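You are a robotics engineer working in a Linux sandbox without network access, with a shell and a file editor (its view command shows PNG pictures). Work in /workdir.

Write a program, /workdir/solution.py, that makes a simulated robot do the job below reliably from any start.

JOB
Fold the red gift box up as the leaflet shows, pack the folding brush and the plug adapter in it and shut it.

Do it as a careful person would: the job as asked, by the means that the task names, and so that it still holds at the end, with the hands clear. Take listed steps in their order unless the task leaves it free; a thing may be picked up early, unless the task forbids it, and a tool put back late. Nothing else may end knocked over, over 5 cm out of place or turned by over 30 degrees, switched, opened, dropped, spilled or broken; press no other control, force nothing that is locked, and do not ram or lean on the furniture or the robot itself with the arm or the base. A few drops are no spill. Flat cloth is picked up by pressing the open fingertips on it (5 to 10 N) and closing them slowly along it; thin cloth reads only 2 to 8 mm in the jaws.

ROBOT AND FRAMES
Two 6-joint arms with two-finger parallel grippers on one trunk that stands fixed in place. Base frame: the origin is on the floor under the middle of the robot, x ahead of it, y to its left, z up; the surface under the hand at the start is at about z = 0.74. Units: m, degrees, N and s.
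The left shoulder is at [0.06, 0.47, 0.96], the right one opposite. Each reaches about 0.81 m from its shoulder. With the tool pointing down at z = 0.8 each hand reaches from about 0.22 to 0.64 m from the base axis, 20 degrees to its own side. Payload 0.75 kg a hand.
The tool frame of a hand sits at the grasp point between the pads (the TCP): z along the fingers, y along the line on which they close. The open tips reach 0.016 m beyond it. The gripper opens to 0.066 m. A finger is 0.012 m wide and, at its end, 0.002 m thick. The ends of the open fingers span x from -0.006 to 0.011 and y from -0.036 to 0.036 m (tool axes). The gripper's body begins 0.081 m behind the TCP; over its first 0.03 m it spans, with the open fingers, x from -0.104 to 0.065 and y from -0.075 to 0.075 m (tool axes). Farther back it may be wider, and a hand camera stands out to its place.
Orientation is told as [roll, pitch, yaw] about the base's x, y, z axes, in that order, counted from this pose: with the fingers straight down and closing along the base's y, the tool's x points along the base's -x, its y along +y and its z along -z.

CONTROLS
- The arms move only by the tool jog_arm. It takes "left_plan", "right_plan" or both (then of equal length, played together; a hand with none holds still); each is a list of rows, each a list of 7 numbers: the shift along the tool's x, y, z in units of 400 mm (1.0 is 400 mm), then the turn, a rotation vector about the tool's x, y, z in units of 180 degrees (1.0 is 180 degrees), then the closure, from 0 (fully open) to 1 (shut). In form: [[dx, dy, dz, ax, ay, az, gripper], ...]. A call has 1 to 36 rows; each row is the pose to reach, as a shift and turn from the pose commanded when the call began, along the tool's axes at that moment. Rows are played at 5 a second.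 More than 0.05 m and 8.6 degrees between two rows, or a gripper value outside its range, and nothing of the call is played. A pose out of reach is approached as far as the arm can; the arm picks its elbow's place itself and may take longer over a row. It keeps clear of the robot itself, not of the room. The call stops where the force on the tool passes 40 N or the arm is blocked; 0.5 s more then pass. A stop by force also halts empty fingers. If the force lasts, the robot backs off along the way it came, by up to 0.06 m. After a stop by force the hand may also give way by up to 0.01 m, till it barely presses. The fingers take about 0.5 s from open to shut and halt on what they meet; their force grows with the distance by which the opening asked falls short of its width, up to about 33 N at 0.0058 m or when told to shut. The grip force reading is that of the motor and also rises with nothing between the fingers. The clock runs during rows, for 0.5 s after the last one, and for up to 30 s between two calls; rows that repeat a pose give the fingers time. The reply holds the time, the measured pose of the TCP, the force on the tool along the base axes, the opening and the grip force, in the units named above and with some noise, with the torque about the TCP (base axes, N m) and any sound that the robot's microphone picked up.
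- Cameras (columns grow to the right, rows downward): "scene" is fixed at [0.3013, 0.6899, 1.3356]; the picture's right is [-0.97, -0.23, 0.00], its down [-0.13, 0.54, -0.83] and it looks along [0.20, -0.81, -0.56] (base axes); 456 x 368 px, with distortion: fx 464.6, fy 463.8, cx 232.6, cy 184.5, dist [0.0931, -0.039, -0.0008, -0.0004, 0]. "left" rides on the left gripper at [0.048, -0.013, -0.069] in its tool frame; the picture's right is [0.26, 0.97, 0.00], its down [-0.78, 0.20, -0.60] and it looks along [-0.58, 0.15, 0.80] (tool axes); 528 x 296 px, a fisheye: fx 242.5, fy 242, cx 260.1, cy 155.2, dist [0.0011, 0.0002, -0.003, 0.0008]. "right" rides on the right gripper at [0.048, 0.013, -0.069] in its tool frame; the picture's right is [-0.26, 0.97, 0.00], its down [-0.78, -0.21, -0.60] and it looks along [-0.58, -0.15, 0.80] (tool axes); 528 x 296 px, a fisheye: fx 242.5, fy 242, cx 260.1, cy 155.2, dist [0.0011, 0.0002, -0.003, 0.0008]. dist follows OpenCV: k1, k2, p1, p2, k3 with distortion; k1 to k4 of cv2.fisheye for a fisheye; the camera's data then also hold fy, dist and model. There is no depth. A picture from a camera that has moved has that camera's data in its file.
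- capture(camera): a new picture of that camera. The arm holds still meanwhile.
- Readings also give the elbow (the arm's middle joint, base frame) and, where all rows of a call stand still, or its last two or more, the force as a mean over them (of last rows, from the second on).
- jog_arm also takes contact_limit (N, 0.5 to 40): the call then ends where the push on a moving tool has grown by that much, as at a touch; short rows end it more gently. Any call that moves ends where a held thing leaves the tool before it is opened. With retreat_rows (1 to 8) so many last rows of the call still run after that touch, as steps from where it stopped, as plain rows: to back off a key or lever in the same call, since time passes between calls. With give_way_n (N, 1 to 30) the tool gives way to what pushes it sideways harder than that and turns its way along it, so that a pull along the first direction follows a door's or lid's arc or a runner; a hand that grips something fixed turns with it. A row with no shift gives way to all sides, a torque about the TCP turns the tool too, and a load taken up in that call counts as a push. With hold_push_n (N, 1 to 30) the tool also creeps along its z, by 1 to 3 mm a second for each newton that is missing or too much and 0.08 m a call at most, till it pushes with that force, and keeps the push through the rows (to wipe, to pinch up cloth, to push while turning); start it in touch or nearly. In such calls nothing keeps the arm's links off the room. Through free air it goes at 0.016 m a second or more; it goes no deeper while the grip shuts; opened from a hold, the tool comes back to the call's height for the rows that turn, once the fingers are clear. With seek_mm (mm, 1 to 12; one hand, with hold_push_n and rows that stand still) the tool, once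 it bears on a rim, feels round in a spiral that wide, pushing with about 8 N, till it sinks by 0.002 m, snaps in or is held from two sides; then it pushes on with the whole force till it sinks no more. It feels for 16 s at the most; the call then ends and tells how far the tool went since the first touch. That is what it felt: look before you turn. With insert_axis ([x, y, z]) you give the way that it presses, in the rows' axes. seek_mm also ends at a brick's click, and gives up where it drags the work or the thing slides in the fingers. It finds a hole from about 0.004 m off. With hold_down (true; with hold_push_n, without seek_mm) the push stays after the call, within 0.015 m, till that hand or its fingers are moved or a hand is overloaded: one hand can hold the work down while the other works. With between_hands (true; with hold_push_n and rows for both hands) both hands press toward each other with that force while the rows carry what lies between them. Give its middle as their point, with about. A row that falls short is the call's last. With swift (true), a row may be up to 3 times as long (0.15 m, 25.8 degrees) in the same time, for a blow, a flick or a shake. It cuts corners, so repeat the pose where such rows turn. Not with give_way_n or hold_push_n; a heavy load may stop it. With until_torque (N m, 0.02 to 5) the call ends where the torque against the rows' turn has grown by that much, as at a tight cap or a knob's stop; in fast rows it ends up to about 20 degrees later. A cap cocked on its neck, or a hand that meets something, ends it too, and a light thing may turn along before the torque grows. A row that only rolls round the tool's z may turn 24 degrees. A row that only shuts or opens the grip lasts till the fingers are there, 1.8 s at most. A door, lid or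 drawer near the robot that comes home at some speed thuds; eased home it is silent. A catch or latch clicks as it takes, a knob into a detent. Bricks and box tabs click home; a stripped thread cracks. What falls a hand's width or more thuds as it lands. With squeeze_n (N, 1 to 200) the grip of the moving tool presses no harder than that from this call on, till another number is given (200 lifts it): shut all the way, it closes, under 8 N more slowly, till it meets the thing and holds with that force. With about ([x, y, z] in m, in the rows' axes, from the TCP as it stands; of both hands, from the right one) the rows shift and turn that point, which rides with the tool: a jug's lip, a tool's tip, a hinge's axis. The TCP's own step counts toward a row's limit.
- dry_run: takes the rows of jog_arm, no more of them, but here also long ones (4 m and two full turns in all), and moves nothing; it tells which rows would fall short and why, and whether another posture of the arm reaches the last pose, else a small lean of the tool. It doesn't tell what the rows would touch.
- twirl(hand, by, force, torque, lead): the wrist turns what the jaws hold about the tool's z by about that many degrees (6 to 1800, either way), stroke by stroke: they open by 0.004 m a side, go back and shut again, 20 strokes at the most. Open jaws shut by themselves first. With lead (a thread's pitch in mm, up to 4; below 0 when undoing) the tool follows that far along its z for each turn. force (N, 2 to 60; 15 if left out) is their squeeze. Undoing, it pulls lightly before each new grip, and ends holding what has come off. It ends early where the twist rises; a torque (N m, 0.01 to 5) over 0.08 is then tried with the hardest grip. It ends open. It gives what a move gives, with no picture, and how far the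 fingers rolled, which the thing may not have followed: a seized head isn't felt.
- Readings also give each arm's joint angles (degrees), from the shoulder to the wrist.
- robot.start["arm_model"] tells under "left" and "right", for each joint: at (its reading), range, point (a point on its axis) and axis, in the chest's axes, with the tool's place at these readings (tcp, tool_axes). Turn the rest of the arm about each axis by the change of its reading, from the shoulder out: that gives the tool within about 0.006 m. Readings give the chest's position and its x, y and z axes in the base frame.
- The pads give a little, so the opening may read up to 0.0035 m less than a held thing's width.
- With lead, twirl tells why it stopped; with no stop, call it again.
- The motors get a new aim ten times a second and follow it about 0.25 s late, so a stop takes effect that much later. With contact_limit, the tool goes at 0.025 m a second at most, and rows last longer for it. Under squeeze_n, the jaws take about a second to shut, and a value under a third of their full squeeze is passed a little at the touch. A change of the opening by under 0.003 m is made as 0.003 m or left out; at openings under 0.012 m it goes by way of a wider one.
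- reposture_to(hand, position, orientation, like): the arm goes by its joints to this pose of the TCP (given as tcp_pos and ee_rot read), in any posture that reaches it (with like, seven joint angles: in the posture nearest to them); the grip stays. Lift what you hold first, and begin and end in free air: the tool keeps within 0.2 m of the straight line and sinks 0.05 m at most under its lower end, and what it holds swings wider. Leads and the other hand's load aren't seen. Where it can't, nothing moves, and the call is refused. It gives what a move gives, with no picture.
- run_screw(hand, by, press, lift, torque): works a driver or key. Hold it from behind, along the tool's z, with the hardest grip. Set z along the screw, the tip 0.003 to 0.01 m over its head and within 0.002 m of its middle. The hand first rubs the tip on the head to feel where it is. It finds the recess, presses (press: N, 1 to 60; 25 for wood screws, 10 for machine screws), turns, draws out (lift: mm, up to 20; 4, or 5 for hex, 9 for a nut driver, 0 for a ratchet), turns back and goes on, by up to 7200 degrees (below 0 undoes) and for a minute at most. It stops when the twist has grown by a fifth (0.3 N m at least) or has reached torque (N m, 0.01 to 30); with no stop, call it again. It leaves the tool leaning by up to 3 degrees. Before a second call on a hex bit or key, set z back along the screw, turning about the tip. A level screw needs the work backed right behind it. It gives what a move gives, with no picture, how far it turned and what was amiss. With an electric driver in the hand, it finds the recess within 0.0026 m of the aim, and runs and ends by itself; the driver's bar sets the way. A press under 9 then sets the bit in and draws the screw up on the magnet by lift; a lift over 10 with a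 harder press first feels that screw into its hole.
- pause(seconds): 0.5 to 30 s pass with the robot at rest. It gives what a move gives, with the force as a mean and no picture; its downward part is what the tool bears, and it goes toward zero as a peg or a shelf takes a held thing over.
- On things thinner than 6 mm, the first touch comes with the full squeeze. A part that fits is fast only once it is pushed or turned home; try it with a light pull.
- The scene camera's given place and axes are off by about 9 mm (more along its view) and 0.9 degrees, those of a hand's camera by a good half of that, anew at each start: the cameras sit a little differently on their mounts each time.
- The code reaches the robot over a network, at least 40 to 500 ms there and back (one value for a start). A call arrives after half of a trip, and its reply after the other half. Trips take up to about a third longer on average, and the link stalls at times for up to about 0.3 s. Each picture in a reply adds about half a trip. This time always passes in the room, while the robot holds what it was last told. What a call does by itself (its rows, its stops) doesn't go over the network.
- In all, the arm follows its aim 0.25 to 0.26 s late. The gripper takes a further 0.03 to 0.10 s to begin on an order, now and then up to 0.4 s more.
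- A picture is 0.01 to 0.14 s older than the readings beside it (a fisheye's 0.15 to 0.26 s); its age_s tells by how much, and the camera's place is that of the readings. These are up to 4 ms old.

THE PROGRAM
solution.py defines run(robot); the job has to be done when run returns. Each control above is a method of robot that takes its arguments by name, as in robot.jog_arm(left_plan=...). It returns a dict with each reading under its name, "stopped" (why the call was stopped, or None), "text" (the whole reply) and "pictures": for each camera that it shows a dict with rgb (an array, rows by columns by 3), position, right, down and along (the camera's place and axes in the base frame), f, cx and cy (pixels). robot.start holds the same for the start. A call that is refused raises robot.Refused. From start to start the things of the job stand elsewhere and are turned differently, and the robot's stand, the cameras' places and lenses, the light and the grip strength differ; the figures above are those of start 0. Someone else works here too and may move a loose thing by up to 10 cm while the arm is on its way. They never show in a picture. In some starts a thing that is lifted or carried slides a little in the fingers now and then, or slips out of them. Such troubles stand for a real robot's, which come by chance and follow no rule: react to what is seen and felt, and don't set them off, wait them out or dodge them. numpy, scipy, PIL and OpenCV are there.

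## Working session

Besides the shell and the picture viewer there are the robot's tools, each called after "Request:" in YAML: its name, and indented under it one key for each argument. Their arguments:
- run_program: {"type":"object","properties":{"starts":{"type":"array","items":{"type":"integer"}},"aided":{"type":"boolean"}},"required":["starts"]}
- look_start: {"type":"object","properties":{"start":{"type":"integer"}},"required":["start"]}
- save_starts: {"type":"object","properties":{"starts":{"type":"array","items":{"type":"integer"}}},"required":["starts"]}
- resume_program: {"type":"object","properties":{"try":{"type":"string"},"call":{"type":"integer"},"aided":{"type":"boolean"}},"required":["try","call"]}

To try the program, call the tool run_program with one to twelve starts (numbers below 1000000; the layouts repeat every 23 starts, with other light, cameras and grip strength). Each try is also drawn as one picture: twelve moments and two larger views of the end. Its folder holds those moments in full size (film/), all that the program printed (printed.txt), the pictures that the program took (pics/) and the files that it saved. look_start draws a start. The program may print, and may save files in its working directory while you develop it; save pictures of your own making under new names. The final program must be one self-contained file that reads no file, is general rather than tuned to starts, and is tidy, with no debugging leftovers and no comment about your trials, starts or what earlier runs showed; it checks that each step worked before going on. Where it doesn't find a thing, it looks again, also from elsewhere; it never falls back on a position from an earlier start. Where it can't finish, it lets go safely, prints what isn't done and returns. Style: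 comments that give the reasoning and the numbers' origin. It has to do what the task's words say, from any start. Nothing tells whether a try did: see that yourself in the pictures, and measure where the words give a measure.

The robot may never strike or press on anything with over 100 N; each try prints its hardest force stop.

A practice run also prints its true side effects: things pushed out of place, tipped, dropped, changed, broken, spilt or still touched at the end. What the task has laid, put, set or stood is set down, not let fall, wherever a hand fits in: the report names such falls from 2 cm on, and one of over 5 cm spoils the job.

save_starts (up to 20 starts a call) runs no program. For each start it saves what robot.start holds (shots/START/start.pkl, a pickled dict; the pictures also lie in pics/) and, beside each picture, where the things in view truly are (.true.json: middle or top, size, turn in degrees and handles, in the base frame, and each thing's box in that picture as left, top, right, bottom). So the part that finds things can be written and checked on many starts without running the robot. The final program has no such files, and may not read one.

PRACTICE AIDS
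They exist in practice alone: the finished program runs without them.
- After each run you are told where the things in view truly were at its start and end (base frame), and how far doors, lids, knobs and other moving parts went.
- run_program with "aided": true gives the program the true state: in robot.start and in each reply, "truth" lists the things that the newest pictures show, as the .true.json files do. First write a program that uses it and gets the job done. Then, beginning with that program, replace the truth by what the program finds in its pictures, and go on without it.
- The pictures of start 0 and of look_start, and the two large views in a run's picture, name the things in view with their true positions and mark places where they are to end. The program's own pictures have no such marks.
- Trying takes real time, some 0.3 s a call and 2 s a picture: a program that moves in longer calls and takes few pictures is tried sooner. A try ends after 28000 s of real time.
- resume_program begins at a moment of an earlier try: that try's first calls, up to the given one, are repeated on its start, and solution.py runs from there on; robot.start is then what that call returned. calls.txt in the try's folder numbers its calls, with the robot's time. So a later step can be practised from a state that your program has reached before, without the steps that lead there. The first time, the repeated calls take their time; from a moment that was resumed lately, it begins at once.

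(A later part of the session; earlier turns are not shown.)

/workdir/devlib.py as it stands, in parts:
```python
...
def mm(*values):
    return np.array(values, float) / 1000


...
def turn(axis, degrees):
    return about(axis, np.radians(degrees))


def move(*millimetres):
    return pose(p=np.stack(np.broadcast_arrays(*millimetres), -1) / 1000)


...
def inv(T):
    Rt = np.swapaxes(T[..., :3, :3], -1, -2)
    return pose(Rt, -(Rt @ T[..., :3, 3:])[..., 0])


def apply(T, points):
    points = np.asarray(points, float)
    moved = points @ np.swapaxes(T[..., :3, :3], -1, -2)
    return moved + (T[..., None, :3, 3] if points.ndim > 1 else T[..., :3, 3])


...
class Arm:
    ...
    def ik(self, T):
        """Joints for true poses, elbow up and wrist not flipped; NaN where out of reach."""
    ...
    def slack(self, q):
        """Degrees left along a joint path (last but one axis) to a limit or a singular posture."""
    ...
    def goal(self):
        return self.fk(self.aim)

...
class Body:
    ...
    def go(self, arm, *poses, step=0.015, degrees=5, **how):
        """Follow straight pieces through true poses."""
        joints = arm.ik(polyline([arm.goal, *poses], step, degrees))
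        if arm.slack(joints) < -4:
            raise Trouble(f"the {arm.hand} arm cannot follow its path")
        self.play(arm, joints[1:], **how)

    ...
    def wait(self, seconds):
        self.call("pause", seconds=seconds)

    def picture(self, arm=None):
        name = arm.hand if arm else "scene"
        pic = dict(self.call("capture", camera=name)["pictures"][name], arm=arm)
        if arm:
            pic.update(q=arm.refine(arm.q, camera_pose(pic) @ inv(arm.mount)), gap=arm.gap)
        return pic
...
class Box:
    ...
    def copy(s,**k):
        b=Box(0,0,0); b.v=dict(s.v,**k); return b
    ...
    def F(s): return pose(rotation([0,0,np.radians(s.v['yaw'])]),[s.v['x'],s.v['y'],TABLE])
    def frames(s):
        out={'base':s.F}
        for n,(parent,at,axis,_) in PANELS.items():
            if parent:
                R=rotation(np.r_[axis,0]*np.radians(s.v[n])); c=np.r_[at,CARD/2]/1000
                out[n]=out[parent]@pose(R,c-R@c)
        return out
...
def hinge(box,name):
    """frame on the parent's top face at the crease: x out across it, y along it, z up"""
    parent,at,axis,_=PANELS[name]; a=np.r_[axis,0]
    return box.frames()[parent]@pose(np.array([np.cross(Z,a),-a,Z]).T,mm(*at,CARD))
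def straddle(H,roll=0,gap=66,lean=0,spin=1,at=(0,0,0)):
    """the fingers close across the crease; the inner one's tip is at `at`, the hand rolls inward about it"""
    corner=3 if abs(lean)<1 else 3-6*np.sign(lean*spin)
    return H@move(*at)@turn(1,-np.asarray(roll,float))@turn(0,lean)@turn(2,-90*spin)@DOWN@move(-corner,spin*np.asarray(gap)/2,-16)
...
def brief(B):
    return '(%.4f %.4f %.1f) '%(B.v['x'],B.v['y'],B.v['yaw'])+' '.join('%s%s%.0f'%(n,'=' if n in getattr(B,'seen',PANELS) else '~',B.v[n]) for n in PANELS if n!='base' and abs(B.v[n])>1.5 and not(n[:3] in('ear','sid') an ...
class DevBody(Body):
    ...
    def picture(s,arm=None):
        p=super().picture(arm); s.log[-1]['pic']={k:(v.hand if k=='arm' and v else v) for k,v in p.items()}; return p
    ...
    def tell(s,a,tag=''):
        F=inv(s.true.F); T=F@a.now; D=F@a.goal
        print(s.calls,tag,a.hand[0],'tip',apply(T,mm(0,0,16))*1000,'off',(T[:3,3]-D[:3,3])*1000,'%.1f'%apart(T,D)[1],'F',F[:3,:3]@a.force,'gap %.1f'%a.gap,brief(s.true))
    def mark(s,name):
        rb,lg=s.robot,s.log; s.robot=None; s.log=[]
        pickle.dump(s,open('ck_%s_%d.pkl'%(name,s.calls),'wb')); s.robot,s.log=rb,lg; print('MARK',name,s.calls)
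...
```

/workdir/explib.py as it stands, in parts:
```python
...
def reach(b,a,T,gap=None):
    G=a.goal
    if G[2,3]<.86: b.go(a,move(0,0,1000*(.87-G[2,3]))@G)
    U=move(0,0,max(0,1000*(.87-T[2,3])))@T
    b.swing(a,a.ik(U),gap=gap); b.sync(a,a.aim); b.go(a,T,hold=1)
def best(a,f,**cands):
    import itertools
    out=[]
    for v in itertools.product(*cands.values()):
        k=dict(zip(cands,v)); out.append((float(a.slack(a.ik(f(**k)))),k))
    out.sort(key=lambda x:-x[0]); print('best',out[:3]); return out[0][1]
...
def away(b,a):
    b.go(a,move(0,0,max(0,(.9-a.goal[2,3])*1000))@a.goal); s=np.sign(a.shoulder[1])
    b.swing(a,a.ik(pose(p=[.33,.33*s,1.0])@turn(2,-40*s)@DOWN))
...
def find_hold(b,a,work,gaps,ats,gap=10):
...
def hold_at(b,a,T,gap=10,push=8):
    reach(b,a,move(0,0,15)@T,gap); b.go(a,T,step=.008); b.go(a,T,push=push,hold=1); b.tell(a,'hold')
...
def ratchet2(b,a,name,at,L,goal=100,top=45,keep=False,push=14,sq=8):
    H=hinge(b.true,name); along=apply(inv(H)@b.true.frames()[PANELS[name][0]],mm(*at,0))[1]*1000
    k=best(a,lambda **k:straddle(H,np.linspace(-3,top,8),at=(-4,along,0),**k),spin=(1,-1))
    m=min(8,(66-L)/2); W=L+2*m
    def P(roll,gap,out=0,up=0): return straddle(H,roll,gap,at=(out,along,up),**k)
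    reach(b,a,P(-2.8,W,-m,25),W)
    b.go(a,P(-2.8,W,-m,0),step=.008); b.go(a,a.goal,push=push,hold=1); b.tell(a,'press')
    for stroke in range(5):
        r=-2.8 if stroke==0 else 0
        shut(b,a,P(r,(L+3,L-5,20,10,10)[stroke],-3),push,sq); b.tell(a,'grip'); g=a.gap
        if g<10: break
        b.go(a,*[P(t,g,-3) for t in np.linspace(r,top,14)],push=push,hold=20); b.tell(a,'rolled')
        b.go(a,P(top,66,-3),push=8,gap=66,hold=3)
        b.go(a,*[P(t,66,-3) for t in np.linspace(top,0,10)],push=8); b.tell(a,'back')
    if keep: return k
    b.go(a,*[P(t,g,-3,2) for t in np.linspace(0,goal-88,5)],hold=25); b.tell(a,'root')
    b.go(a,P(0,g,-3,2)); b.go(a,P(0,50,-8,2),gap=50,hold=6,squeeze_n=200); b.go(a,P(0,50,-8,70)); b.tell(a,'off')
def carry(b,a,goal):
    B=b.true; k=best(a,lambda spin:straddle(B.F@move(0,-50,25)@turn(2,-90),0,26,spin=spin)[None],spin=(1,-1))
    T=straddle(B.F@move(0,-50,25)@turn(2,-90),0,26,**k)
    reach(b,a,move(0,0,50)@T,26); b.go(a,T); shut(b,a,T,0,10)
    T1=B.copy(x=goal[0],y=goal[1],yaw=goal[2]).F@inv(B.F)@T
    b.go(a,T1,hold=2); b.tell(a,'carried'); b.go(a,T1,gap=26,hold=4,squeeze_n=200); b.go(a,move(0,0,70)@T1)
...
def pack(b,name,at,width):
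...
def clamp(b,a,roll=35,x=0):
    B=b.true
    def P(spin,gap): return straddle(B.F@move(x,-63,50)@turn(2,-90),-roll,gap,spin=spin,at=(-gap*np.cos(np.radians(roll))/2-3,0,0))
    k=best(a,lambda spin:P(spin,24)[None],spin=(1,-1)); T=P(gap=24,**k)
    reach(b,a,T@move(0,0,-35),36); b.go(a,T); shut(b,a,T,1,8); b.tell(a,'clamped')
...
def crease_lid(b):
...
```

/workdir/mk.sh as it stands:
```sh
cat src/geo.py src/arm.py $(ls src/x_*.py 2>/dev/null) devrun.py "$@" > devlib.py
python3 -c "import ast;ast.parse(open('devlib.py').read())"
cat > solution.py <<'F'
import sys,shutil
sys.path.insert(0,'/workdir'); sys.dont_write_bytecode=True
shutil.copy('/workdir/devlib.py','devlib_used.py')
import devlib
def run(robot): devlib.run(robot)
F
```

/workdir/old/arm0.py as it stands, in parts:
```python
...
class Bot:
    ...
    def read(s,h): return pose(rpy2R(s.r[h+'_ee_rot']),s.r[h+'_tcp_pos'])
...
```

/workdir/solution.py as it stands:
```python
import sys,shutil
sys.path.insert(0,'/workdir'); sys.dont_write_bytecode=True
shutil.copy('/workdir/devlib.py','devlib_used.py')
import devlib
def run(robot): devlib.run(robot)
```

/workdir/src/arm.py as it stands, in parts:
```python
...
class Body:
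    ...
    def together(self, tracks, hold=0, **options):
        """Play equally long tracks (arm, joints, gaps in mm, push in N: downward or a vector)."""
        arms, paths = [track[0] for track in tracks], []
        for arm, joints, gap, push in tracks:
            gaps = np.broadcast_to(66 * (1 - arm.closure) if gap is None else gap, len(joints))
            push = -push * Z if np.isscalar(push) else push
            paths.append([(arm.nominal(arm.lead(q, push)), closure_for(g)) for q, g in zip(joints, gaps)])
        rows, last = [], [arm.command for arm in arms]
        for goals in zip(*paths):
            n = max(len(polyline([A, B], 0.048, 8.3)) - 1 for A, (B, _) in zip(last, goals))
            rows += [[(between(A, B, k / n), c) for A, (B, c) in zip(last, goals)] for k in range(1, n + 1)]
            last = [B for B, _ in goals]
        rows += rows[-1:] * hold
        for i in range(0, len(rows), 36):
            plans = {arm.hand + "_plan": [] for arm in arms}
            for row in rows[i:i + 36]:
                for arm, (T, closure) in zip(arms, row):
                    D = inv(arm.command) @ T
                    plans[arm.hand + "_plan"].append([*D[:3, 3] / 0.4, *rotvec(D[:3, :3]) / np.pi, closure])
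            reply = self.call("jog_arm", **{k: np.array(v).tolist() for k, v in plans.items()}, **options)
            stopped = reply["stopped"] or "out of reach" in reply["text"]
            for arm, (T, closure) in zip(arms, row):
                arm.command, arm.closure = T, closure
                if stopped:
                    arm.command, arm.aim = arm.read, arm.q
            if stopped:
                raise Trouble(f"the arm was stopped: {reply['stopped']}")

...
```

```bash
cd /workdir; for r in 041 042 043 044 045; do echo == $r; sed -n '/^def body/,$p' runs/${r}_start8/devlib_used.py; ls runs/${r}_start8/*.pkl; done; grep -v "^ " runs/041_start8/printed.txt | cut -c1-200 | tail -32
```

```text
== 041
def body(b,resumed):
    L,R=b.arms; b.sync(R,R.aim)
    drag(b,R,(0,10),(.385,-.16,5)); b.go(R,move(0,0,60)@R.goal); away(b,R); b.picture(); print(brief(b.true)); b.mark('moved')
    ratchet(b,L,'wingL',-200 if hinge(b.true,'wingL')[1,1]<0 else 200,140,L=50); b.picture(L); print(brief(b.true)); b.mark('wingL')
    curl(b,L,'wingL',-200); b.picture(L); print(brief(b.true)); b.mark('curlL')
runs/041_start8/ck_moved_299.pkl
runs/041_start8/log.pkl
== 042
def body(b,resumed):
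    L,R=b.arms
    drag(b,R,(0,10),(.385,-.15,-5)); b.go(R,move(0,0,60)@R.goal); away(b,R); b.picture(); print(brief(b.true)); b.mark('moved')
    s=np.sign(hinge(b.true,'wingL')[1,1])
    ratchet(b,L,'wingL',200*s,140,L=50); b.picture(L); print(brief(b.true)); b.mark('wingL')
    curl(b,L,'wingL',200*s); b.picture(L); print(brief(b.true)); b.mark('curlL')
runs/042_start8/ck_curlL_354.pkl
runs/042_start8/ck_moved_310.pkl
runs/042_start8/ck_wingL_342.pkl
runs/042_start8/log.pkl
== 043
def body(b,resumed):
    L,R=b.arms
    ratchet2(b,L,'wingL',(-87,202),50); b.picture(L); b.mark('wingL')
    away(b,L); carry(b,R,(.345,-.15,3)); away(b,R); b.picture()
    ratchet2(b,L,'wingR',(87,202),50); b.picture(L); b.mark('wingR')
    k=ratchet2(b,L,'flap',(0,246.6),48.4,keep=True); b.mark('flap')
runs/043_start8/ck_flap_399.pkl
runs/043_start8/ck_wingL_336.pkl
runs/043_start8/ck_wingR_379.pkl
runs/043_start8/log.pkl
== 044
def body(b,resumed):
    L,R=b.arms
    B=b.true; G=L.now; H=hinge(B,'back')@move(0,0,-1.5); p=apply(inv(H),apply(G,mm(3,0,16)))
    def P(f):
        tip=apply(H@turn(1,-f),p); T=H@turn(1,-f*0.3)@inv(H)@G; T[:3,3]+=tip-apply(T,mm(3,0,16)); return T
    W=np.array([P(f) for f in (0,30,60,75,95)]+[move(0,0,70)@P(55)]); print('slack',L.slack(L.ik(W)))
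    Th=find_hold(b,R,W,3,[(x,y) for x in(-30,0,30) for y in (10,25)])
    hold_at(b,R,Th)
    for f0,f1 in((0,30),(30,60),(60,94)):
        b.go(L,*[P(f) for f in np.linspace(f0,f1,10)],hold=25*(f1>90)); b.tell(L,'raised')
    b.picture()
    b.go(L,*[P(f) for f in np.linspace(94,55,12)]); b.tell(L,'down'); b.go(L,L.goal,gap=50,hold=5,squeeze_n=200); b.go(L,L.goal@move(0,0,-70)); b.tell(L,'off')
    away(b,L); b.go(R,R.goal@move(0,0,-40)); away(b,R); b.picture(); print(brief(b.true)); print([t for t in b.things if 'box' not in t['name']][:3]); b.mark('back')
runs/044_start8/log.pkl
== 045
def body(b,resumed):
    L,R=b.arms
    B=b.true; G=L.now; H=hinge(B,'back')@move(0,0,-1.5); p=apply(inv(H),apply(G,mm(3,0,16)))
    def P(f):
        tip=apply(H@turn(1,-f),p+mm(min(3,f/3),0,0)); T=H@turn(1,-f*0.0)@inv(H)@G; T[:3,3]+=tip-apply(T,mm(3,0,16)); return T
    W=np.array([P(f) for f in (0,30,60,75,95)]+[move(0,0,70)@P(55)]); print('slack',L.slack(L.ik(W)))
    Th=find_hold(b,R,W,3,[(x,y) for x in(-30,0,30) for y in (10,25)])
    hold_at(b,R,Th)
    for f0,f1 in((0,30),(30,60),(60,94)):
        b.go(L,*[P(f) for f in np.linspace(f0,f1,10)],hold=25*(f1>90)); b.tell(L,'raised')
    b.picture()
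    b.go(L,*[P(f) for f in np.linspace(94,55,12)]); b.tell(L,'down'); b.go(L,L.goal,gap=50,hold=5,squeeze_n=200); b.go(L,L.goal@move(0,0,-70)); b.tell(L,'off')
    away(b,L); b.go(R,R.goal@move(0,0,-40)); away(b,R); b.picture(); print(brief(b.true)); print([t for t in b.things if 'box' not in t['name']][:3]); b.mark('back')
runs/045_start8/log.pkl
294 dragged r tip [ 6.6 -1.3  3.7] off [ 3.5 -5.8  0.7] 0.9 F [3.4 5.8 1. ] gap 64.1 (0.3828 -0.1521 4.9) front=90 rim=81 inner=98
(0.3828 -0.1527 4.7) front=90 rim=81 inner=98
MARK moved 299
best [(15.281215464367738, {'spin': -1, 'lean': 0}), (12.308502000598837, {'spin': 1, 'lean': 0})]
Traceback (most recent call last):
devlib.Trouble: the left arm was stopped: None
```

```bash
cd /workdir; cut -c1-180 runs/042_start8/printed.txt | tail -24; echo; cut -c1-180 runs/043_start8/printed.txt | head -30
```

```text
315 press l tip [-112.8  203.2    1.5] off [-0.8  0.2  0. ] 0.2 F [ 0.1  0.3 12.6] gap 65.8 (0.3908 -0.1464 3.4) front=90 rim=81 inner~98
317 grip l tip [-107.5  203.7    1.8] off [-0.5  0.4 -0.2] 0.5 F [ 1.  -2.8  9.4] gap 53.3 (0.3880 -0.1457 4.0) front=90 rim=81 inner~98
319 rolled l tip [-92.3 206.1  10. ] off [  3.1   3.7 -13.1] 1.7 F [-3.9  4.9  1.8] gap 0.0 (0.3862 -0.1432 5.0) front~90 rim=81 inner~98 wingL=4
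321 back l tip [-121.1  208.2    3.4] off [-1.9 -0.6  0.4] 0.6 F [ 1.8 -4.9  1.8] gap 66.0 (0.3930 -0.1505 4.2) front=90 rim=81 inner~98 wingL=4
323 grip l tip [-111.1  208.4    2.8] off [-3.  -1.4 -0.2] 0.9 F [-4.2  4.1 11.8] gap 46.3 (0.3939 -0.1514 4.3) front=90 rim=81 inner~98 wingL=4
325 rolled l tip [-101.6  208.2   22.2] off [ 1.5 -1.3  1.7] 1.1 F [-6.1  7.8 14.9] gap 44.9 (0.3939 -0.1513 4.2) front~90 rim=81 inner~98 wingL=54
327 back l tip [-119.2  208.9    3.5] off [ 1.8 -0.2  0.5] 0.2 F [ 3.3 -5.3  3.5] gap 66.0 (0.3975 -0.1489 4.9) front=90 rim=81 inner~98 wingL=27
329 grip l tip [-106.9  209.     2.9] off [-4.  -2.  -0.1] 0.7 F [-3.2  1.1 12.9] gap 41.3 (0.4013 -0.1508 5.0) front=90 rim=81 inner~98 wingL=28
331 rolled l tip [-97.6 209.1  20. ] off [ 6.8 -0.6  1.4] 1.2 F [-1.9  4.1 14.6] gap 37.4 (0.3991 -0.1502 4.9) front~90 rim=81 inner~98 wingL=80
333 back l tip [-118.3  210.4    3.1] off [3.8 0.7 0.1] 0.3 F [ 4.4 -5.7  3.2] gap 66.0 (0.4000 -0.1485 5.3) front=90 rim=81 inner~98 wingL=44
336 grip l tip [-86.3 208.8   3.2] off [ 8.6 -0.6  0.2] 0.8 F [ 2.2 -1.7  9.7] gap 2.4 (0.3939 -0.1522 3.8) front~90 rim=81 inner~98 wingL=87
338 rolled l tip [-88.2 209.    8. ] off [ 1.2 -1.8  0.3] 0.8 F [-5.6  5.2  5.5] gap 11.5 (0.3952 -0.1537 3.6) front~90 rim=81 inner~98 wingL=121
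341 off l tip [-94.4 209.1  72.7] off [ 0.4 -0.2 -0.3] 0.4 F [-0.7  0.6 -3.8] gap 40.3 (0.3905 -0.1531 3.3) front=90 rim=81 inner~98 wingL=70
(0.3905 -0.1531 3.3) front=90 rim=81 inner=98 wingL=70
MARK wingL 342
best [(16.418809187781598, {'spin': 1}), (13.770051804203538, {'spin': -1})]
348 press l tip [-59.7 201.6   2.9] off [ 0.3 -1.5 -0.1] 0.5 F [ 2.8 -3.3 14.7] gap 66.0 (0.3903 -0.1528 3.8) front~90 rim=81 inner~98
[[ 0.  15.  28.  29.3 30.1 30.8 31.4 31.8 32.  32.  31.8 31.2 30.4 29.1 27.4 25.2 22.3]
 [66.  66.  66.  61.8 59.5 57.1 54.7 52.2 49.7 47.2 44.7 42.3 39.9 37.5 35.3 33.2 31.2]]
349 half l tip [-47.3 201.6  16.2] off [-0.7 -1.7  0.1] 0.9 F [-8.   7.3 16. ] gap 47.8 (0.3894 -0.1528 3.9) front~90 rim~81 inner~98 wingL=22
351 curled l tip [-41.3 201.7   9.2] off [-2.9 -1.2  0.3] 1.1 F [ 1.5 -3.3  6.1] gap 30.5 (0.3887 -0.1524 4.1) front~90 rim~81 inner~98 wingL=23
353 off l tip [-60.8 202.   72.2] off [-0.7  1.  -0.8] 0.2 F [-0.2  0.7 -3. ] gap 66.0 (0.3913 -0.1502 4.1) front~90 rim=81 inner~98 wingL=22
(0.3913 -0.1502 4.1) front~90 rim=81 inner~98 wingL=22
MARK curlL 354

best [(21.114857818195787, {'spin': -1}), (15.56503283285053, {'spin': 1})]
315 press l tip [-112.6  198.4    1.7] off [-0.6 -0.6  0.3] 0.3 F [ 2.2 -0.9 16.7] gap 65.8 (0.3908 -0.1465 3.4) front=90 rim=81 inner=98
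319 grip l tip [-108.4  198.6    1.3] off [-2.2 -1.  -0.4] 0.8 F [-4.4  5.  16.9] gap 52.8 (0.3883 -0.1461 3.9) front=90 rim=81 inner=98
320 rolled l tip [-99.5 198.6  20.8] off [-1.5 -1.4 -0.6] 1.5 F [-7.9  9.3 22.3] gap 49.0 (0.3885 -0.1463 4.0) front=90 rim=81 inner=98 wingL=51
322 back l tip [-115.7  198.8    3.5] off [-0.6 -1.4  0.5] 0.5 F [ 2.7 -6.6  3. ] gap 66.0 (0.3903 -0.1469 3.8) front=90 rim=81 inner=98 wingL=26
324 grip l tip [-105.7  198.9    2.6] off [-2.3 -0.8 -0.4] 0.7 F [-4.4  5.4 17. ] gap 45.8 (0.3900 -0.1459 4.1) front=90 rim=81 inner=98 wingL=26
325 rolled l tip [-97.4 198.7  18.5] off [-0.3 -1.  -0.4] 1.5 F [-7.6  9.3 22.4] gap 41.5 (0.3900 -0.1460 4.0) front=90 rim=81 inner~98 wingL=74
327 back l tip [-115.8  199.     3.1] off [1.4 0.5 0.1] 0.5 F [ 3.8 -4.9  1.1] gap 65.8 (0.3923 -0.1451 3.8) front=90 rim=81 inner=98 wingL=40
331 grip l tip [-86.1 198.7   3.2] off [ 8.9 -0.2  0.2] 0.8 F [ 2.1 -1.3 13. ] gap 4.8 (0.3921 -0.1463 3.4) front=90 rim=81 inner~98 wingL=83
332 root l tip [-86.8 198.5   6.9] off [ 0.7 -1.   1.4] 0.2 F [-3.5  4.9  2.4] gap 2.9 (0.3925 -0.1466 3.6) front~90 rim=81 inner~98 wingL=95 UP1,1
335 off l tip [-107.6  198.2   73.3] off [-0.7 -0.9  0.3] 0.3 F [-0.4  1.  -3. ] gap 49.7 (0.3931 -0.1466 3.3) front=90 rim=81 inner=98 wingL=54
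MARK wingL 336
best [(38.226208805819475, {'spin': -1}), (30.758421848477653, {'spin': 1})]
345 carried r tip [  3.3 -65.3  24.5] off [-0.  -0.1 -0.5] 0.0 F [ 4.5  3.3 -3. ] gap 8.9 (0.3446 -0.1478 3.0) front=90 rim=81 inner=99 wingL=54
best [(17.556668422440467, {'spin': 1}), (-99.0, {'spin': -1})]
355 press l tip [110.9 198.5   1.8] off [-1.2 -0.4  0.4] 0.5 F [ 1.2 -1.9 19.1] gap 64.8 (0.3447 -0.1478 3.0) front~90 rim~81 inner~98 wingL=54
357 grip l tip [108.4 199.    1.9] off [-0.2 -0.2  0.2] 0.5 F [ 6.6 -6.6  7.6] gap 57.4 (0.3460 -0.1476 2.7) front~90 rim~81 inner~98 wingL=54
358 rolled l tip [ 86.  200.4   4.4] off [-11.    3.  -18.4] 2.3 F [ 0.5 -1.9  6.8] gap 0.2 (0.3489 -0.1447 2.2) front~90 rim~81 inner~98 wingR=7 wingL=54
360 back l tip [119.3 200.3   3.6] off [3.2 3.3 0.6] 0.5 F [-5.6  6.3 11.6] gap 65.8 (0.3465 -0.1462 3.2) front~90 rim~81 inner~98 wingR=7 wingL=54
362 grip l tip [111.5 200.8   3.2] off [4.1 4.1 0.2] 0.7 F [ 7.6 -5.7  7.2] gap 49.0 (0.3451 -0.1463 3.3) front~90 rim~81 inner~98 wingR=8 wingL=53
363 rolled l tip [105.3 200.2  20.4] off [1.9 3.5 0.2] 1.4 F [-1.2  3.1 21.3] gap 45.8 (0.3449 -0.1466 3.6) front~90 rim~81 inner~98 wingR=51 wingL=53
365 back l tip [122.2 199.4   3.4] off [2.5 2.7 0.4] 0.1 F [-5.7  7.7 11.5] gap 65.8 (0.3429 -0.1463 3.2) front~90 rim~81 inner~98 wingR=23 wingL=53
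367 grip l tip [110.2 199.1   3.4] off [4.5 4.8 0.4] 0.6 F [ 4.3 -2.4  8.2] gap 43.2 (0.3389 -0.1465 4.6) front~90 rim~81 inner~98 wingR=23 wingL=53
368 rolled l tip [102.8 198.4  18.8] off [-3.2 -0.8  0.7] 1.1 F [-3.3  3.3 22.4] gap 41.3 (0.3408 -0.1499 3.8) front~90 rim~81 inner~98 wingR=68 wingL=53
370 back l tip [120.6 196.3   3.1] off [-3.9 -2.7  0.1] 0.5 F [-6.6  5.3 11.3] gap 66.0 (0.3397 -0.1497 3.6) front~90 rim~81 inner~98 wingR=37 wingL=53
374 grip l tip [ 89.2 197.2   3.2] off [-7.8 -1.   0.2] 0.9 F [-6.   5.2  7.7] gap 3.4 (0.3367 -0.1474 3.0) front~90 rim~81 inner~98 wingR=83 wingL=53
375 root l tip [ 88.9 197.3   7.3] off [ 0.  -1.3  1.9] 0.3 F [ 5.5 -6.8 -2.2] gap 3.1 (0.3415 -0.1477 2.9) front~90 rim~81 inner~98 wingR=94 wingL=53 UP1,1
378 off l tip [109.5 196.9  73.1] off [0.1 0.4 0.1] 0.2 F [-1.2  0.2 -2.2] gap 49.9 (0.3404 -0.1463 3.3) front~90 rim~81 inner~98 wingR=54 wingL=53
MARK wingR 379
best [(12.404247913515523, {'spin': -1}), (10.906300068101613, {'spin': 1})]
```

```bash
cd /workdir; python3 - <<'E'
s=open('explib.py').read()
s=s.replace("""    b.go(a,*[P(t,g,-3,2) for t in np.linspace(0,goal-88,5)],hold=25); b.tell(a,'root')
    b.go(a,P(0,g,-3,2));""","""    b.go(a,*[P(t,g,-1.5,4) for t in np.linspace(0,goal-88,10)],push=2,hold=25); b.tell(a,'root')
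    b.go(a,P(0,g,-3,2));""")
s+='''
def raise_back(b,k):
    L,R=b.arms
    B=b.true; G=L.now; H=hinge(B,'back')@move(0,0,-1.5); p=apply(inv(H),apply(G,mm(3,0,16)))
    def P(f,psi=0):
        tip=apply(H@turn(1,-f),p+mm(min(3,f/3),0,0)); T=H@turn(1,-psi)@inv(H)@G; T[:3,3]+=tip-apply(T,mm(3,0,16)); return T
    W=np.array([P(f) for f in (0,30,60,75,95)]+[P(30,35),P(30,50),move(0,0,70)@P(55)]); print('slack',L.slack(L.ik(W)))
    Th=find_hold(b,R,W,3,[(x,y) for x in(-30,0,30) for y in (10,25)])
    hold_at(b,R,Th)
    b.go(L,*[P(f) for f in np.linspace(0,94,30)],hold=25); b.tell(L,'raised')
    b.go(L,*[P(f) for f in np.linspace(94,55,10)],*[P(f,s) for f,s in np.linspace((55,0),(42,55),12)],hold=25); b.tell(L,'reflap')
    b.go(L,*[P(44,s) for s in np.linspace(55,15,6)]); b.go(L,L.goal,gap=40,hold=5,squeeze_n=200); b.go(L,L.goal@move(0,0,-70)); b.tell(L,'off')
    away(b,L); b.go(R,R.goal@move(0,0,-40)); away(b,R); b.picture(); print(brief(b.true)); b.mark('back')
'''
open('explib.py','w').write(s)
E
cat > exp2.py <<'E'
def body(b,resumed):
    L,R=b.arms
    ratchet2(b,L,'wingL',(-87,202),50,goal=133); b.picture(L); b.mark('wingL')
    away(b,L); carry(b,R,(.345,-.15,3)); away(b,R); b.picture()
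    ratchet2(b,L,'wingR',(87,202),50,goal=133); b.picture(L); b.mark('wingR')
    away(b,L); carry(b,R,(.33,-.06,8)); away(b,R); b.picture()
    k=ratchet2(b,L,'flap',(0,246.6),48.4,keep=True); b.mark('flap')
    raise_back(b,k)
    pack(b,'plug adapter',(40,-20),38)
    pack(b,'folding brush',(-8,28),41)
    b.picture(); b.mark('packed')
    crease_lid(b)
    carry(b,R,(.37,-.02,90)); away(b,R); b.picture(); b.mark('turned')
E
sh mk.sh explib.py exp2.py; cp runs/042_start8/ck_moved_310.pkl resume.pkl
```

```text
(no output)
```

Request:
resume_program:
  try: "042_start8"
  call: 310
  aided: true

```text
start 8: the program ran to its end; ended at 1011 s after 114 calls; force stops 0; side effects: gift box is still touched; gift box lid is still touched; gift box flap is still touched; picture: runs/055_start8/film.png
truly, at the start (base frame, m): red gift box middle [0.355, -0.144, 0.741], turned 2.0 degrees; folding brush middle [0.575, -0.019, 0.75], turned 47.0 degrees; red gift box inside top [0.355, -0.142, 0.743], turned 2.0 degrees; plug adapter middle [0.59, -0.214, 0.751], turned -128.0 degrees; red gift box lid middle [0.348, 0.041, 0.741], turned to -0.0 degrees (shut 90.0, open 0.0); red gift box back wall middle [0.352, -0.049, 0.741], turned to -0.0 degrees (shut 90.0, open 0.0); red gift box lid flap middle [0.344, 0.126, 0.741], turned to -0.0 degrees (shut 90.0, open 0.0); red gift box right lid wing middle [0.456, 0.049, 0.741], turned to 0.0 degrees (shut 90.0, open 0.0); red gift box left lid wing middle [0.24, 0.04, 0.741], turned to 0.0 degrees (shut 90.0, open 0.0); red gift box right back ear middle [0.472, -0.047, 0.741], turned to 0.0 degrees (shut 90.0, open 0.0); red gift box left back ear middle [0.232, -0.056, 0.741], turned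 to 0.0 degrees (shut 90.0, open 0.0); short finger middle [0.465, 0.195, 0.76], turned -90.0 degrees; red gift box inner wall middle [0.362, -0.302, 0.741], turned to -0.0 degrees (shut 90.0, open 0.0); red gift box wall top middle [0.361, -0.271, 0.741], turned to -0.0 degrees (shut 90.0, open 0.0); red gift box front wall middle [0.359, -0.239, 0.741], turned to -0.0 degrees (shut 90.0, open 0.0); red gift box right side middle [0.475, -0.139, 0.741], turned to -0.0 degrees (shut 90.0, open 0.0)
truly, at the end (base frame, m): red gift box middle [0.333, -0.055, 0.741], turned 8.0 degrees; folding brush middle [0.577, -0.019, 0.75], turned 49.0 degrees; red gift box inside top [0.333, -0.053, 0.743], turned 8.0 degrees; plug adapter middle [0.59, -0.214, 0.751], turned -128.0 degrees; red gift box lid flap middle [0.308, 0.123, 0.881], turned to 93.6 degrees (shut 90.0, open 0.0); red gift box lid middle [0.311, 0.097, 0.822], turned to 2.9 degrees (shut 90.0, open 0.0); red gift box left side middle [0.243, -0.068, 0.77], turned to 89.9 degrees (shut 90.0, open 0.0); red gift box left back ear middle [0.263, 0.0, 0.77], turned to 88.0 degrees (shut 90.0, open 0.0); red gift box inner wall middle [0.342, -0.114, 0.771], turned to 98.0 degrees (shut 90.0, open 0.0); red gift box front wall middle [0.343, -0.121, 0.77], turned to 89.6 degrees (shut 90.0, open 0.0); red gift box back wall middle [0.321, 0.032, 0.76], turned to 41.4 degrees (shut 90.0, open 0.0); red gift box wall top middle [0.342, -0.118, 0.799], turned to 81.2 degrees (shut 90.0, open 0.0); red gift box right back ear middle [0.386, 0.017, 0.77], turned to 88.4 degrees (shut 90.0, open 0.0); red gift box left lid wing middle [0.219, 0.072, 0.838], turned to 67.7 degrees (shut 90.0, open 0.0); red gift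 box right lid wing middle [0.406, 0.099, 0.838], turned to 69.6 degrees (shut 90.0, open 0.0); red gift box right front ear middle [0.404, -0.109, 0.77], turned to 89.6 degrees (shut 90.0, open 0.0)
truly, parts that move: red gift box lid turns from 90 (shut) to 0 (open) degrees: -0 at the start, -0.3 to 7.2 on the way, 2.9 at the end; red gift box back wall turns from 90 (shut) to 0 (open) degrees: -0 at the start, -0.6 to 90.3 on the way, 41.4 at the end; red gift box lid flap turns from 90 (shut) to 0 (open) degrees: -0 at the start, -5.7 to 93.6 on the way, 93.6 at the end; red gift box right lid wing turns from 90 (shut) to 0 (open) degrees: 0 at the start, 0 to 121.8 on the way, 69.6 at the end; red gift box left lid wing turns from 90 (shut) to 0 (open) degrees: 0 at the start, 0 to 118.2 on the way, 67.7 at the end; red gift box right back ear turns from 90 (shut) to 0 (open) degrees: 0 at the start, -38.3 to 150.7 on the way, 88.4 at the end; red gift box left back ear turns from 90 (shut) to 0 (open) degrees: 0 at the start, -32.2 to 149.9 on the way, 88 at the end; red gift box inner wall turns from 90 (shut) to 0 (open) degrees: -0 at the start, -1.3 to 109.7 on the way, 98 at the end
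 off [ 0.2 -1.8  0.4] 0.3 F [ 1.7 -5.6  2.1] gap 66.0 (0.3322 -0.0579 7.9) front~90 rim~81 inner~98 flap=26 wingR=70 wingL=68
408 grip l tip [  0.5 266.    3.2] off [0.6 1.2 0.2] 0.4 F [-2.9  6.6 18.8] gap 47.5 (0.3333 -0.0571 8.2) front~90 rim~81 inner~98 flap=27 wingR=70 wingL=68
409 rolled l tip [ -0.6 257.3  18.7] off [ 0.1 -2.5 -0.9] 1.1 F [-4.8  9.7 23.8] gap 41.5 (0.3330 -0.0573 8.0) front~90 rim~81 inner~98 flap=76 wingR=70 wingL=68
411 back l tip [  0.2 275.5   3.4] off [ 0.2 -1.5  0.4] 0.4 F [ 2.7 -4.9  0.9] gap 65.8 (0.3340 -0.0581 8.3) front~90 rim~81 inner~98 flap=41 wingR=70 wingL=68
414 grip l tip [  0.1 247.4   3.4] off [ 0.9 -6.   0.4] 0.7 F [ 0.5 -2.2 10.3] gap 2.6 (0.3333 -0.0577 8.0) front~90 rim~81 inner~98 flap=85 wingR=70 wingL=68
MARK flap 414
slack 14.49231461886614
holds [(29, 14, 56, (-30, 10), 25, -130, 180), (28, 13, 56, (0, 25), 25, -90, 180), (28, 13, 56, (30, 10), 25, -70, 180), (28, 13, 56, (30, 25), 25, -70, 180), (28, 13, 56, (0, 10), 25, -90, 180), (27, 12, 52, (-30, 10), 25, -110, 90)]
419 hold r tip [-31.8  12.3   4.8] off [-0.4  0.3  0.6] 0.5 F [-3.5 -2.8 11.9] gap 9.6 (0.3332 -0.0574 7.9) front=90 rim=81 inner=98 flap=85 wingR=70 wingL=68
421 raised l tip [ -1.3  50.9 182.2] off [-1.2  0.4 -2.7] 0.4 F [-3.8 10.6 -3.3] gap 2.4 (0.3334 -0.0563 8.2) front=90 rim=81 inner=98 back=90 lid=7 flap=-6 wingR~70 wingL~68
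423 reflap l tip [ -0.5 196.7 127. ] off [-1.1 -2.3  1.1] 0.5 F [-3.7  7.6  1.1] gap 2.9 (0.3334 -0.0548 8.2) front=90 rim=81 inner=98 back=41 lid=3 flap=94 wingR=70 wingL=68
Traceback (most recent call last):
  File "/workdir/devlib.py", line 528, in run
    try: body(b,robot.start['time_s']>0.5)
         ~~~~^^^^^^^^^^^^^^^^^^^^^^^^^^^^^
  File "/workdir/devlib.py", line 807, in body
    raise_back(b,k)
    ~~~~~~~~~~^^^^^
  File "/workdir/devlib.py", line 798, in raise_back
    b.go(L,*[P(44,s) for s in np.linspace(55,15,6)]); b.go(L,L.goal,gap=40,hold=5,squeeze_n=200); b.go(L,L.goal@move(0,0,-70)); b.tell(L,'off')
    ~~~~^^^^^^^^^^^^^^^^^^^^^^^^^^^^^^^^^^^^^^^^^^^^
  File "/workdir/devlib.py", line 315, in go
    self.play(arm, joints[1:], **how)
    ~~~~~~~~~^^^^^^^^^^^^^^^^^^^^^^^^
  File "/workdir/devlib.py", line 280, in play
    self.together([(arm, joints, gap, push)], hold, **options)
    ~~~~~~~~~~~~~^^^^^^^^^^^^^^^^^^^^^^^^^^^^^^^^^^^^^^^^^^^^^
  File "/workdir/devlib.py", line 308, in together
    raise Trouble(f"the arm was stopped: {reply['stopped']}")
devlib.Trouble: the arm was stopped: None
```

```bash
cd /workdir; cut -c1-180 runs/055_start8/printed.txt | head -26; python3 - <<'E'
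import pickle
L=pickle.load(open('runs/055_start8/log.pkl','rb'))
print(L[-1]['r']['text'][:1500])
E
tail -3 runs/055_start8/calls.txt
```

```text
best [(21.114857818195787, {'spin': -1}), (15.56503283285053, {'spin': 1})]
315 press l tip [-112.6  198.7    1.6] off [-0.6 -0.4  0.2] 0.2 F [ 1.7 -0.4 17. ] gap 65.8 (0.3908 -0.1464 3.4) front=90 rim=81 inner~98
318 grip l tip [-107.9  199.3    1.4] off [-2.3 -0.5 -0.3] 0.8 F [-4.2  5.2 16.7] gap 52.8 (0.3876 -0.1463 3.9) front=90 rim=81 inner~98
319 rolled l tip [-99.4 199.   21.1] off [-1.8 -0.9 -0.3] 1.7 F [-6.   6.8 21.4] gap 49.2 (0.3878 -0.1464 4.0) front=90 rim=81 inner~98 wingL=52
321 back l tip [-115.3  198.8    3.4] off [-0.5 -0.7  0.4] 0.4 F [ 2.7 -6.8  3.2] gap 66.0 (0.3899 -0.1463 3.8) front=90 rim=81 inner~98 wingL=26
323 grip l tip [-105.4  199.     2.7] off [-3.2 -0.  -0.3] 0.7 F [-3.7  3.2 18.5] gap 46.1 (0.3895 -0.1448 4.3) front=90 rim=81 inner~98 wingL=26
324 rolled l tip [-97.2 198.6  18.5] off [-0.9 -0.7 -0.6] 1.3 F [-8.6 10.9 22.6] gap 41.0 (0.3899 -0.1452 4.3) front=90 rim=81 inner~98 wingL=74
326 back l tip [-118.1  198.8    3.2] off [ 0.6 -0.6  0.2] 0.5 F [ 2.9 -6.6  2.5] gap 66.0 (0.3931 -0.1464 3.6) front=90 rim=81 inner~98 wingL=41
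329 grip l tip [-86.4 198.4   2.9] off [ 8.2 -0.8 -0.1] 0.6 F [ 1.7 -1.1 12.5] gap 2.9 (0.3907 -0.1472 3.2) front~90 rim=81 inner~98 wingL=84
331 root l tip [-87.9 198.6   8.8] off [ 0.5 -1.6  1. ] 0.9 F [-1.6  0.6  4. ] gap 9.6 (0.3933 -0.1474 3.5) front~90 rim=81 inner~98 wingL=118 UP1,1
334 off l tip [-105.5  198.1   72.6] off [-0.4 -1.1 -0.4] 0.3 F [-1.   0.2 -3. ] gap 49.7 (0.3919 -0.1465 3.4) front=90 rim=81 inner~98 wingL=68
MARK wingL 335
best [(38.08450695953341, {'spin': -1}), (30.844292013646427, {'spin': 1})]
344 carried r tip [  1.6 -65.1  24.7] off [-0.1  0.4 -0.3] 0.2 F [ 4.9  3.4 -3.6] gap 8.9 (0.3463 -0.1475 2.9) front=90 rim=81 inner=100 wingL=68 UP1,0
best [(16.730857792397295, {'spin': 1}), (-99.0, {'spin': -1})]
354 press l tip [111.4 198.6   1.5] off [-0.8 -0.4  0.2] 0.5 F [ 1.4 -2.6 18.5] gap 65.0 (0.3462 -0.1476 2.9) front~90 rim~81 inner~98 wingL=68
356 grip l tip [108.  198.9   1.8] off [-0.7 -0.2  0.1] 0.4 F [ 4.6 -4.6  7.6] gap 57.1 (0.3478 -0.1474 2.7) front~90 rim~81 inner~98 wingL=68
357 rolled l tip [ 86.4 199.9   4.8] off [-11.    2.5 -18. ] 2.2 F [ 0.5 -2.4  7. ] gap 0.7 (0.3502 -0.1444 2.1) front~90 rim~81 inner~98 wingR=6 wingL=68
359 back l tip [119.3 199.9   3.4] off [4.2 2.8 0.4] 0.4 F [-4.   5.3 10. ] gap 65.8 (0.3478 -0.1454 2.7) front~90 rim~81 inner~98 wingR=6 wingL=68
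361 grip l tip [112.  199.8   3.4] off [3.5 4.1 0.4] 0.6 F [ 7.6 -6.1  7.1] gap 49.2 (0.3457 -0.1451 3.2) front~90 rim~81 inner~98 wingR=6 wingL=68
362 rolled l tip [105.1 199.5  20.3] off [0.9 3.9 0.1] 1.1 F [-1.6  3.3 21.9] gap 45.8 (0.3450 -0.1450 3.3) front~90 rim~81 inner~98 wingR=50 wingL=68
364 back l tip [122.3 198.3   3.3] off [2.  2.5 0.3] 0.3 F [-6.3  6.7 11.8] gap 66.0 (0.3444 -0.1453 3.3) front~90 rim~81 inner~98 wingR=22 wingL=68
366 grip l tip [110.4 198.4   3.5] off [4.8 5.2 0.5] 0.7 F [ 4.  -2.1  7.6] gap 43.7 (0.3408 -0.1451 4.6) front~90 rim~81 inner~98 wingR=22 wingL=68
367 rolled l tip [102.9 197.5  18.8] off [-3.5 -0.2  0.5] 1.4 F [-3.8  4.5 22.9] gap 41.8 (0.3437 -0.1487 4.1) front~90 rim~81 inner~98 wingR=67 wingL=68
369 back l tip [121.4 195.7   3.1] off [-2.9 -1.8  0.1] 0.4 F [-7.1  6.8 11.5] gap 66.0 (0.3423 -0.1483 3.8) front~90 rim~81 inner~98 wingR=32 wingL=68
371 grip l tip [107.  196.8   3.2] off [2.  3.6 0.2] 0.5 F [1.1 0.6 8.2] gap 38.2 (0.3378 -0.1461 5.1) front~90 rim~81 inner~98 wingR=35 wingL=68
time_s: 1010.5
left_tcp_pos: [0.3051, 0.1314, 0.879]
left_ee_rot: [53.7, 4.2, 9.4]
left_force: [-4.6, 8.8, 0.0]
left_torque: [-0.25, -0.14, 0.05]
left_finger_gap: 0.0029
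left_grip_force: 10.0
left_joint angles: [60.6, 55.6, 0.0, 50.5, -16.7, 125.2, 64.7]
left_elbow: [0.1982, 0.2249, 1.0801]
left hand out of reach, approached as far as the arm can: row 1 (row 1: joint 5 at its end (1 is at the shoulder); short by 0.004 m and 0.0 degrees)
right_tcp_pos: [0.3045, -0.0459, 0.7631]
right_ee_rot: [0.6, 26.8, -52.3]
right_force: [-1.7, -0.7, 11.0]
right_torque: [0.03, 0.04, -0.01]
right_finger_gap: 0.0096
right_grip_force: 0.1
right_joint angles: [49.7, 41.1, 0.0, 92.1, 37.3, 46.5, 76.1]
right_elbow: [0.217, -0.2849, 1.147]
left joints allow a turn about the tool's z of: [240.0, -110.0]
chest position: [-0.0001, 0.0, 0.9598]
chest axes: [[1.0, 0.0, 0.0001], [0.0, 1.0, 0.0], [-0.0001, 0.0, 1.0]]
422 1005.6 s jog_arm
423 1009.5 s jog_arm
424 1010.5 s jog_arm
```

```bash
cd /workdir; sed -i 's/            stopped = reply\["stopped"\] or "out of reach" in reply\["text"\]/            stopped = reply["stopped"]/' src/arm.py; sed -i 's/(42,55),12/(42,52),12/; s/np.linspace(55,15,6)/np.linspace(48,15,6)/' explib.py
cat > exp2.py <<'E'
def body(b,resumed):
    L,R=b.arms
    raise_back(b,None)
    pack(b,'plug adapter',(40,-20),38)
    pack(b,'folding brush',(-8,28),41)
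    b.picture(); b.mark('packed')
    crease_lid(b)
    carry(b,R,(.37,-.02,90)); away(b,R); b.picture(); b.mark('turned')
E
sh mk.sh explib.py exp2.py; cp runs/055_start8/ck_flap_414.pkl resume.pkl
```

```text
(no output)
```

Request:
resume_program:
  try: "055_start8"
  call: 414
  aided: true

```text
start 8: the program ran to its end; ended at 1186 s after 92 calls; force stops 0; side effects: none; picture: runs/056_start8/film.png
truly, at the start (base frame, m): red gift box middle [0.355, -0.144, 0.741], turned 2.0 degrees; folding brush middle [0.575, -0.019, 0.75], turned 47.0 degrees; red gift box inside top [0.355, -0.142, 0.743], turned 2.0 degrees; plug adapter middle [0.59, -0.214, 0.751], turned -128.0 degrees; red gift box lid middle [0.348, 0.041, 0.741], turned to -0.0 degrees (shut 90.0, open 0.0); red gift box back wall middle [0.352, -0.049, 0.741], turned to -0.0 degrees (shut 90.0, open 0.0); red gift box lid flap middle [0.344, 0.126, 0.741], turned to -0.0 degrees (shut 90.0, open 0.0); red gift box right lid wing middle [0.456, 0.049, 0.741], turned to 0.0 degrees (shut 90.0, open 0.0); red gift box left lid wing middle [0.24, 0.04, 0.741], turned to 0.0 degrees (shut 90.0, open 0.0); red gift box right back ear middle [0.472, -0.047, 0.741], turned to 0.0 degrees (shut 90.0, open 0.0); red gift box left back ear middle [0.232, -0.056, 0.741], turned to 0.0 degrees (shut 90.0, open 0.0); short finger middle [0.465, 0.195, 0.76], turned -90.0 degrees; red gift box inner wall middle [0.362, -0.302, 0.741], turned to -0.0 degrees (shut 90.0, open 0.0); red gift box wall top middle [0.361, -0.271, 0.741], turned to -0.0 degrees (shut 90.0, open 0.0); red gift box front wall middle [0.359, -0.239, 0.741], turned to -0.0 degrees (shut 90.0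, open 0.0); red gift box right side middle [0.475, -0.139, 0.741], turned to -0.0 degrees (shut 90.0, open 0.0)
truly, at the end (base frame, m): red gift box middle [0.369, -0.017, 0.741], turned 89.0 degrees; folding brush middle [0.339, -0.021, 0.753], turned -92.0 degrees; red gift box inside top [0.367, -0.017, 0.743], turned 89.0 degrees; plug adapter middle [0.388, 0.02, 0.754], turned 179.0 degrees; red gift box left lid wing middle [0.26, -0.114, 0.85], turned to 54.5 degrees (shut 90.0, open 0.0); long finger middle [0.465, 0.245, 0.766], turned -90.0 degrees; red gift box right lid wing middle [0.264, 0.084, 0.85], turned to 55.6 degrees (shut 90.0, open 0.0); center button middle [0.45, 0.455, 0.749], turned -90.0 degrees; short finger middle [0.465, 0.195, 0.76], turned -90.0 degrees; short finger middle [0.515, 0.245, 0.76], turned -90.0 degrees; diffuser bowl middle [0.565, 0.37, 0.796], turned -90.0 degrees; red gift box left side middle [0.367, -0.109, 0.77], turned to 88.8 degrees (shut 90.0, open 0.0); long finger middle [0.515, 0.195, 0.766], turned -90.0 degrees; red gift box lid flap middle [0.25, -0.015, 0.914], turned to 72.2 degrees (shut 90.0, open 0.0); red gift box left back ear middle [0.303, -0.079, 0.771], turned to 87.8 degrees (shut 90.0, open 0.0); short finger middle [0.565, 0.245, 0.76], turned -90.0 degrees
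truly, parts that move: red gift box lid turns from 90 (shut) to 0 (open) degrees: -0 at the start, -0.3 to 52.2 on the way, 28.4 at the end; red gift box back wall turns from 90 (shut) to 0 (open) degrees: -0 at the start, -0.2 to 90.4 on the way, 46.2 at the end; red gift box lid flap turns from 90 (shut) to 0 (open) degrees: -0 at the start, -5.6 to 126.2 on the way, 72.2 at the end; red gift box right lid wing turns from 90 (shut) to 0 (open) degrees: 0 at the start, 0 to 121.8 on the way, 55.6 at the end; red gift box left lid wing turns from 90 (shut) to 0 (open) degrees: 0 at the start, 0 to 118.2 on the way, 54.5 at the end; red gift box right back ear turns from 90 (shut) to 0 (open) degrees: 0 at the start, 0 to 90 on the way, 88.3 at the end; red gift box left back ear turns from 90 (shut) to 0 (open) degrees: 0 at the start, 0 to 90 on the way, 87.8 at the end; red gift box inner wall turns from 90 (shut) to 0 (open) degrees: -0 at the start, -0 to 99.5 on the way, 97.9 at the end
70 wingL=68
{'name': 'folding brush', 'centre': [0.325, -0.026, 0.753], 'size': [0.096, 0.041, 0.02], 'yaw': -172.0, 'tilt': 0, 'foot_top_z': [0.743, 0.763]} [-4.2 30.3 13. ]
MARK packed 467
best [(34.721805784526666, {'spin': -1}), (34.456408753814245, {'spin': 1})]
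473 clamped r tip [  2.7 -60.8  40.1] off [ 0.8  0.3 -1. ] 0.2 F [-2.7 -2.1  3.7] gap 26.4 (0.3345 -0.0540 7.9) front=90 rim=81 inner=98 back=40 flap=52 wingR=70 wingL=68 UP1,1
best [(19.914283522295438, {'spin': 1}), (-99.0, {'spin': -1})]
477 (41, 0) l tip [  1.9 206.9 128.5] off [-0.7 -0.1 -0.1] 0.3 F [ 0.1  1.3 -3.8] gap 28.3 (0.3347 -0.0536 7.9) front=90 rim=81 inner=98 back=43 flap=52 wingR=70 wingL=68 UP1,1
478 (65, 0) l tip [  3.  139.6 170.4] off [ 0.2 -0.1  0.1] 0.3 F [-3.   5.1  0.7] gap 28.6 (0.3347 -0.0538 7.9) front=90 rim=81 inner=98 back=65 lid=3 flap=52 wingR=70 wingL=68 UP1,1
479 (88, 0) l tip [  3.   64.8 180.8] off [ 0.6  0.6 -0.4] 0.3 F [-2.8  5.8  0.8] gap 28.6 (0.3350 -0.0536 7.8) front=90 rim=81 inner=98 back=86 lid=5 flap=52 wingR=70 wingL=68 UP1,1
480 (88, 28) l tip [  3.7   8.9 165.3] off [ 1.4 -0.3  2.2] 0.6 F [-2.6  6.4  2.1] gap 28.6 (0.3352 -0.0533 7.9) front=90 rim=81 inner=98 back=90 lid=27 flap=53 wingR=70 wingL=68 UP1,1
481 (70, 58) l tip [  3.7   2.3 152. ] off [ 1.3 -2.9  6.7] 1.3 F [-2.2  6.2  3. ] gap 28.8 (0.3350 -0.0522 7.8) front=90 rim=81 inner=98 back=85 lid=41 flap=66 wingR=70 wingL=68
482 (55, 82) l tip [  3.7   1.1 136.8] off [ 1.2 -4.2 11.9] 1.6 F [-3.   7.6  5.7] gap 28.6 (0.3349 -0.0523 7.8) front=90 rim=81 inner=98 back=82 lid=47 flap=108 wingR=64 wingL=64
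483 (40, 106) l tip [  3.6  -1.2 130.1] off [ 1.1 -7.6 30.7] 3.1 F [ 1.4 -2.3 22.9] gap 27.4 (0.3350 -0.0523 7.8) front=90 rim=81 inner=98 back=83 lid=49 flap=121 wingR=58 wingL=58
484 held l tip [  3.6  -5.6 124.8] off [  0.8 -11.4  25.3] 3.8 F [ 1.2 -4.6 17.8] gap 27.1 (0.3348 -0.0519 8.0) front=90 rim=81 inner=98 back=84 lid=52 flap=126 wingR=47 wingL=47
487 off l tip [  3.5 126.3 190.8] off [ 0.6 -0.6  1.2] 0.3 F [ 4.  -4.6 -2.7] gap 29.3 (0.3347 -0.0516 8.1) front=90 rim=81 inner=98 back=48 lid=29 flap=72 wingR=56 wingL=54
(0.3349 -0.0514 7.8) front=90 rim=81 inner=98 back~48 lid=29 flap=72 wingR=56 wingL~54
MARK lid 494
best [(42.247150700219265, {'spin': -1}), (40.20335375180674, {'spin': 1})]
501 carried r tip [  1.3 -63.8  24.3] off [-0.3  0.3 -0.7] 0.3 F [-9.5  8.1  0.8] gap 9.1 (0.3689 -0.0173 88.9) front=90 rim=82 inner=99 back=46 lid=28 flap~72 wingR=56 wingL=54
MARK turned 506
```

```bash
cd /workdir; cat >> explib.py <<'E'
def corner_cup(B,back,lid,phi,spin,g=26,emin=40,emax=80,x=0):
    beta=back+lid; e=np.clip(beta-90+phi/2,emin,emax); A=e-(beta-90)
    s=min(20+max(0,phi-60)/6,g*np.sin(np.radians(A))/np.sin(np.radians(phi)))
    p=apply(inv(B.F)@B.copy(back=back,lid=lid,flap=phi).frames()['flap'],mm(x,246.6+s,0))*1000
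    return straddle(B.F@move(*p)@turn(2,90),e-90,g,spin=spin)
def crease_lid(b):
    L,R=b.arms; clamp(b,R,42); B=b.true; f=B.v['flap']+5
    keys=[(30,0,f),(65,0,f),(88,0,f),(88,20,f),(80,27,85),(65,43,118),(45,72,118),(25,98,118)]; push=[0,0,1,5,8,10,10]
    k=best(L,lambda spin:np.array([corner_cup(B,*q,spin) for q in keys]),spin=(1,-1))
    reach(b,L,corner_cup(B,*keys[0],**k),26)
    for k0,k1,p in zip(keys,keys[1:],push):
        b.go(L,*[corner_cup(B,*q,**k) for q in np.linspace(k0,k1,7)[1:]],push=p); b.tell(L,str(k1))
    b.wait(5); b.tell(L,'held')
    b.go(L,*[corner_cup(B,*q,**k) for q in np.linspace(keys[-1],(46,52,70),9)[1:]]); b.go(L,L.goal@move(0,0,-40)); b.picture(); b.tell(L,'off')
    away(b,L); b.go(R,R.goal,gap=44,hold=4,squeeze_n=200); b.go(R,R.goal@move(0,0,-40)); away(b,R); b.picture(); print(brief(b.true)); b.mark('lid')
E
cat > exp2.py <<'E'
def body(b,resumed):
    L,R=b.arms
    crease_lid(b)
    carry(b,R,(.37,-.02,90)); away(b,R); b.picture(); b.mark('turned')
E
sh mk.sh explib.py exp2.py; cp runs/056_start8/ck_packed_467.pkl resume.pkl
```

```text
(no output)
```

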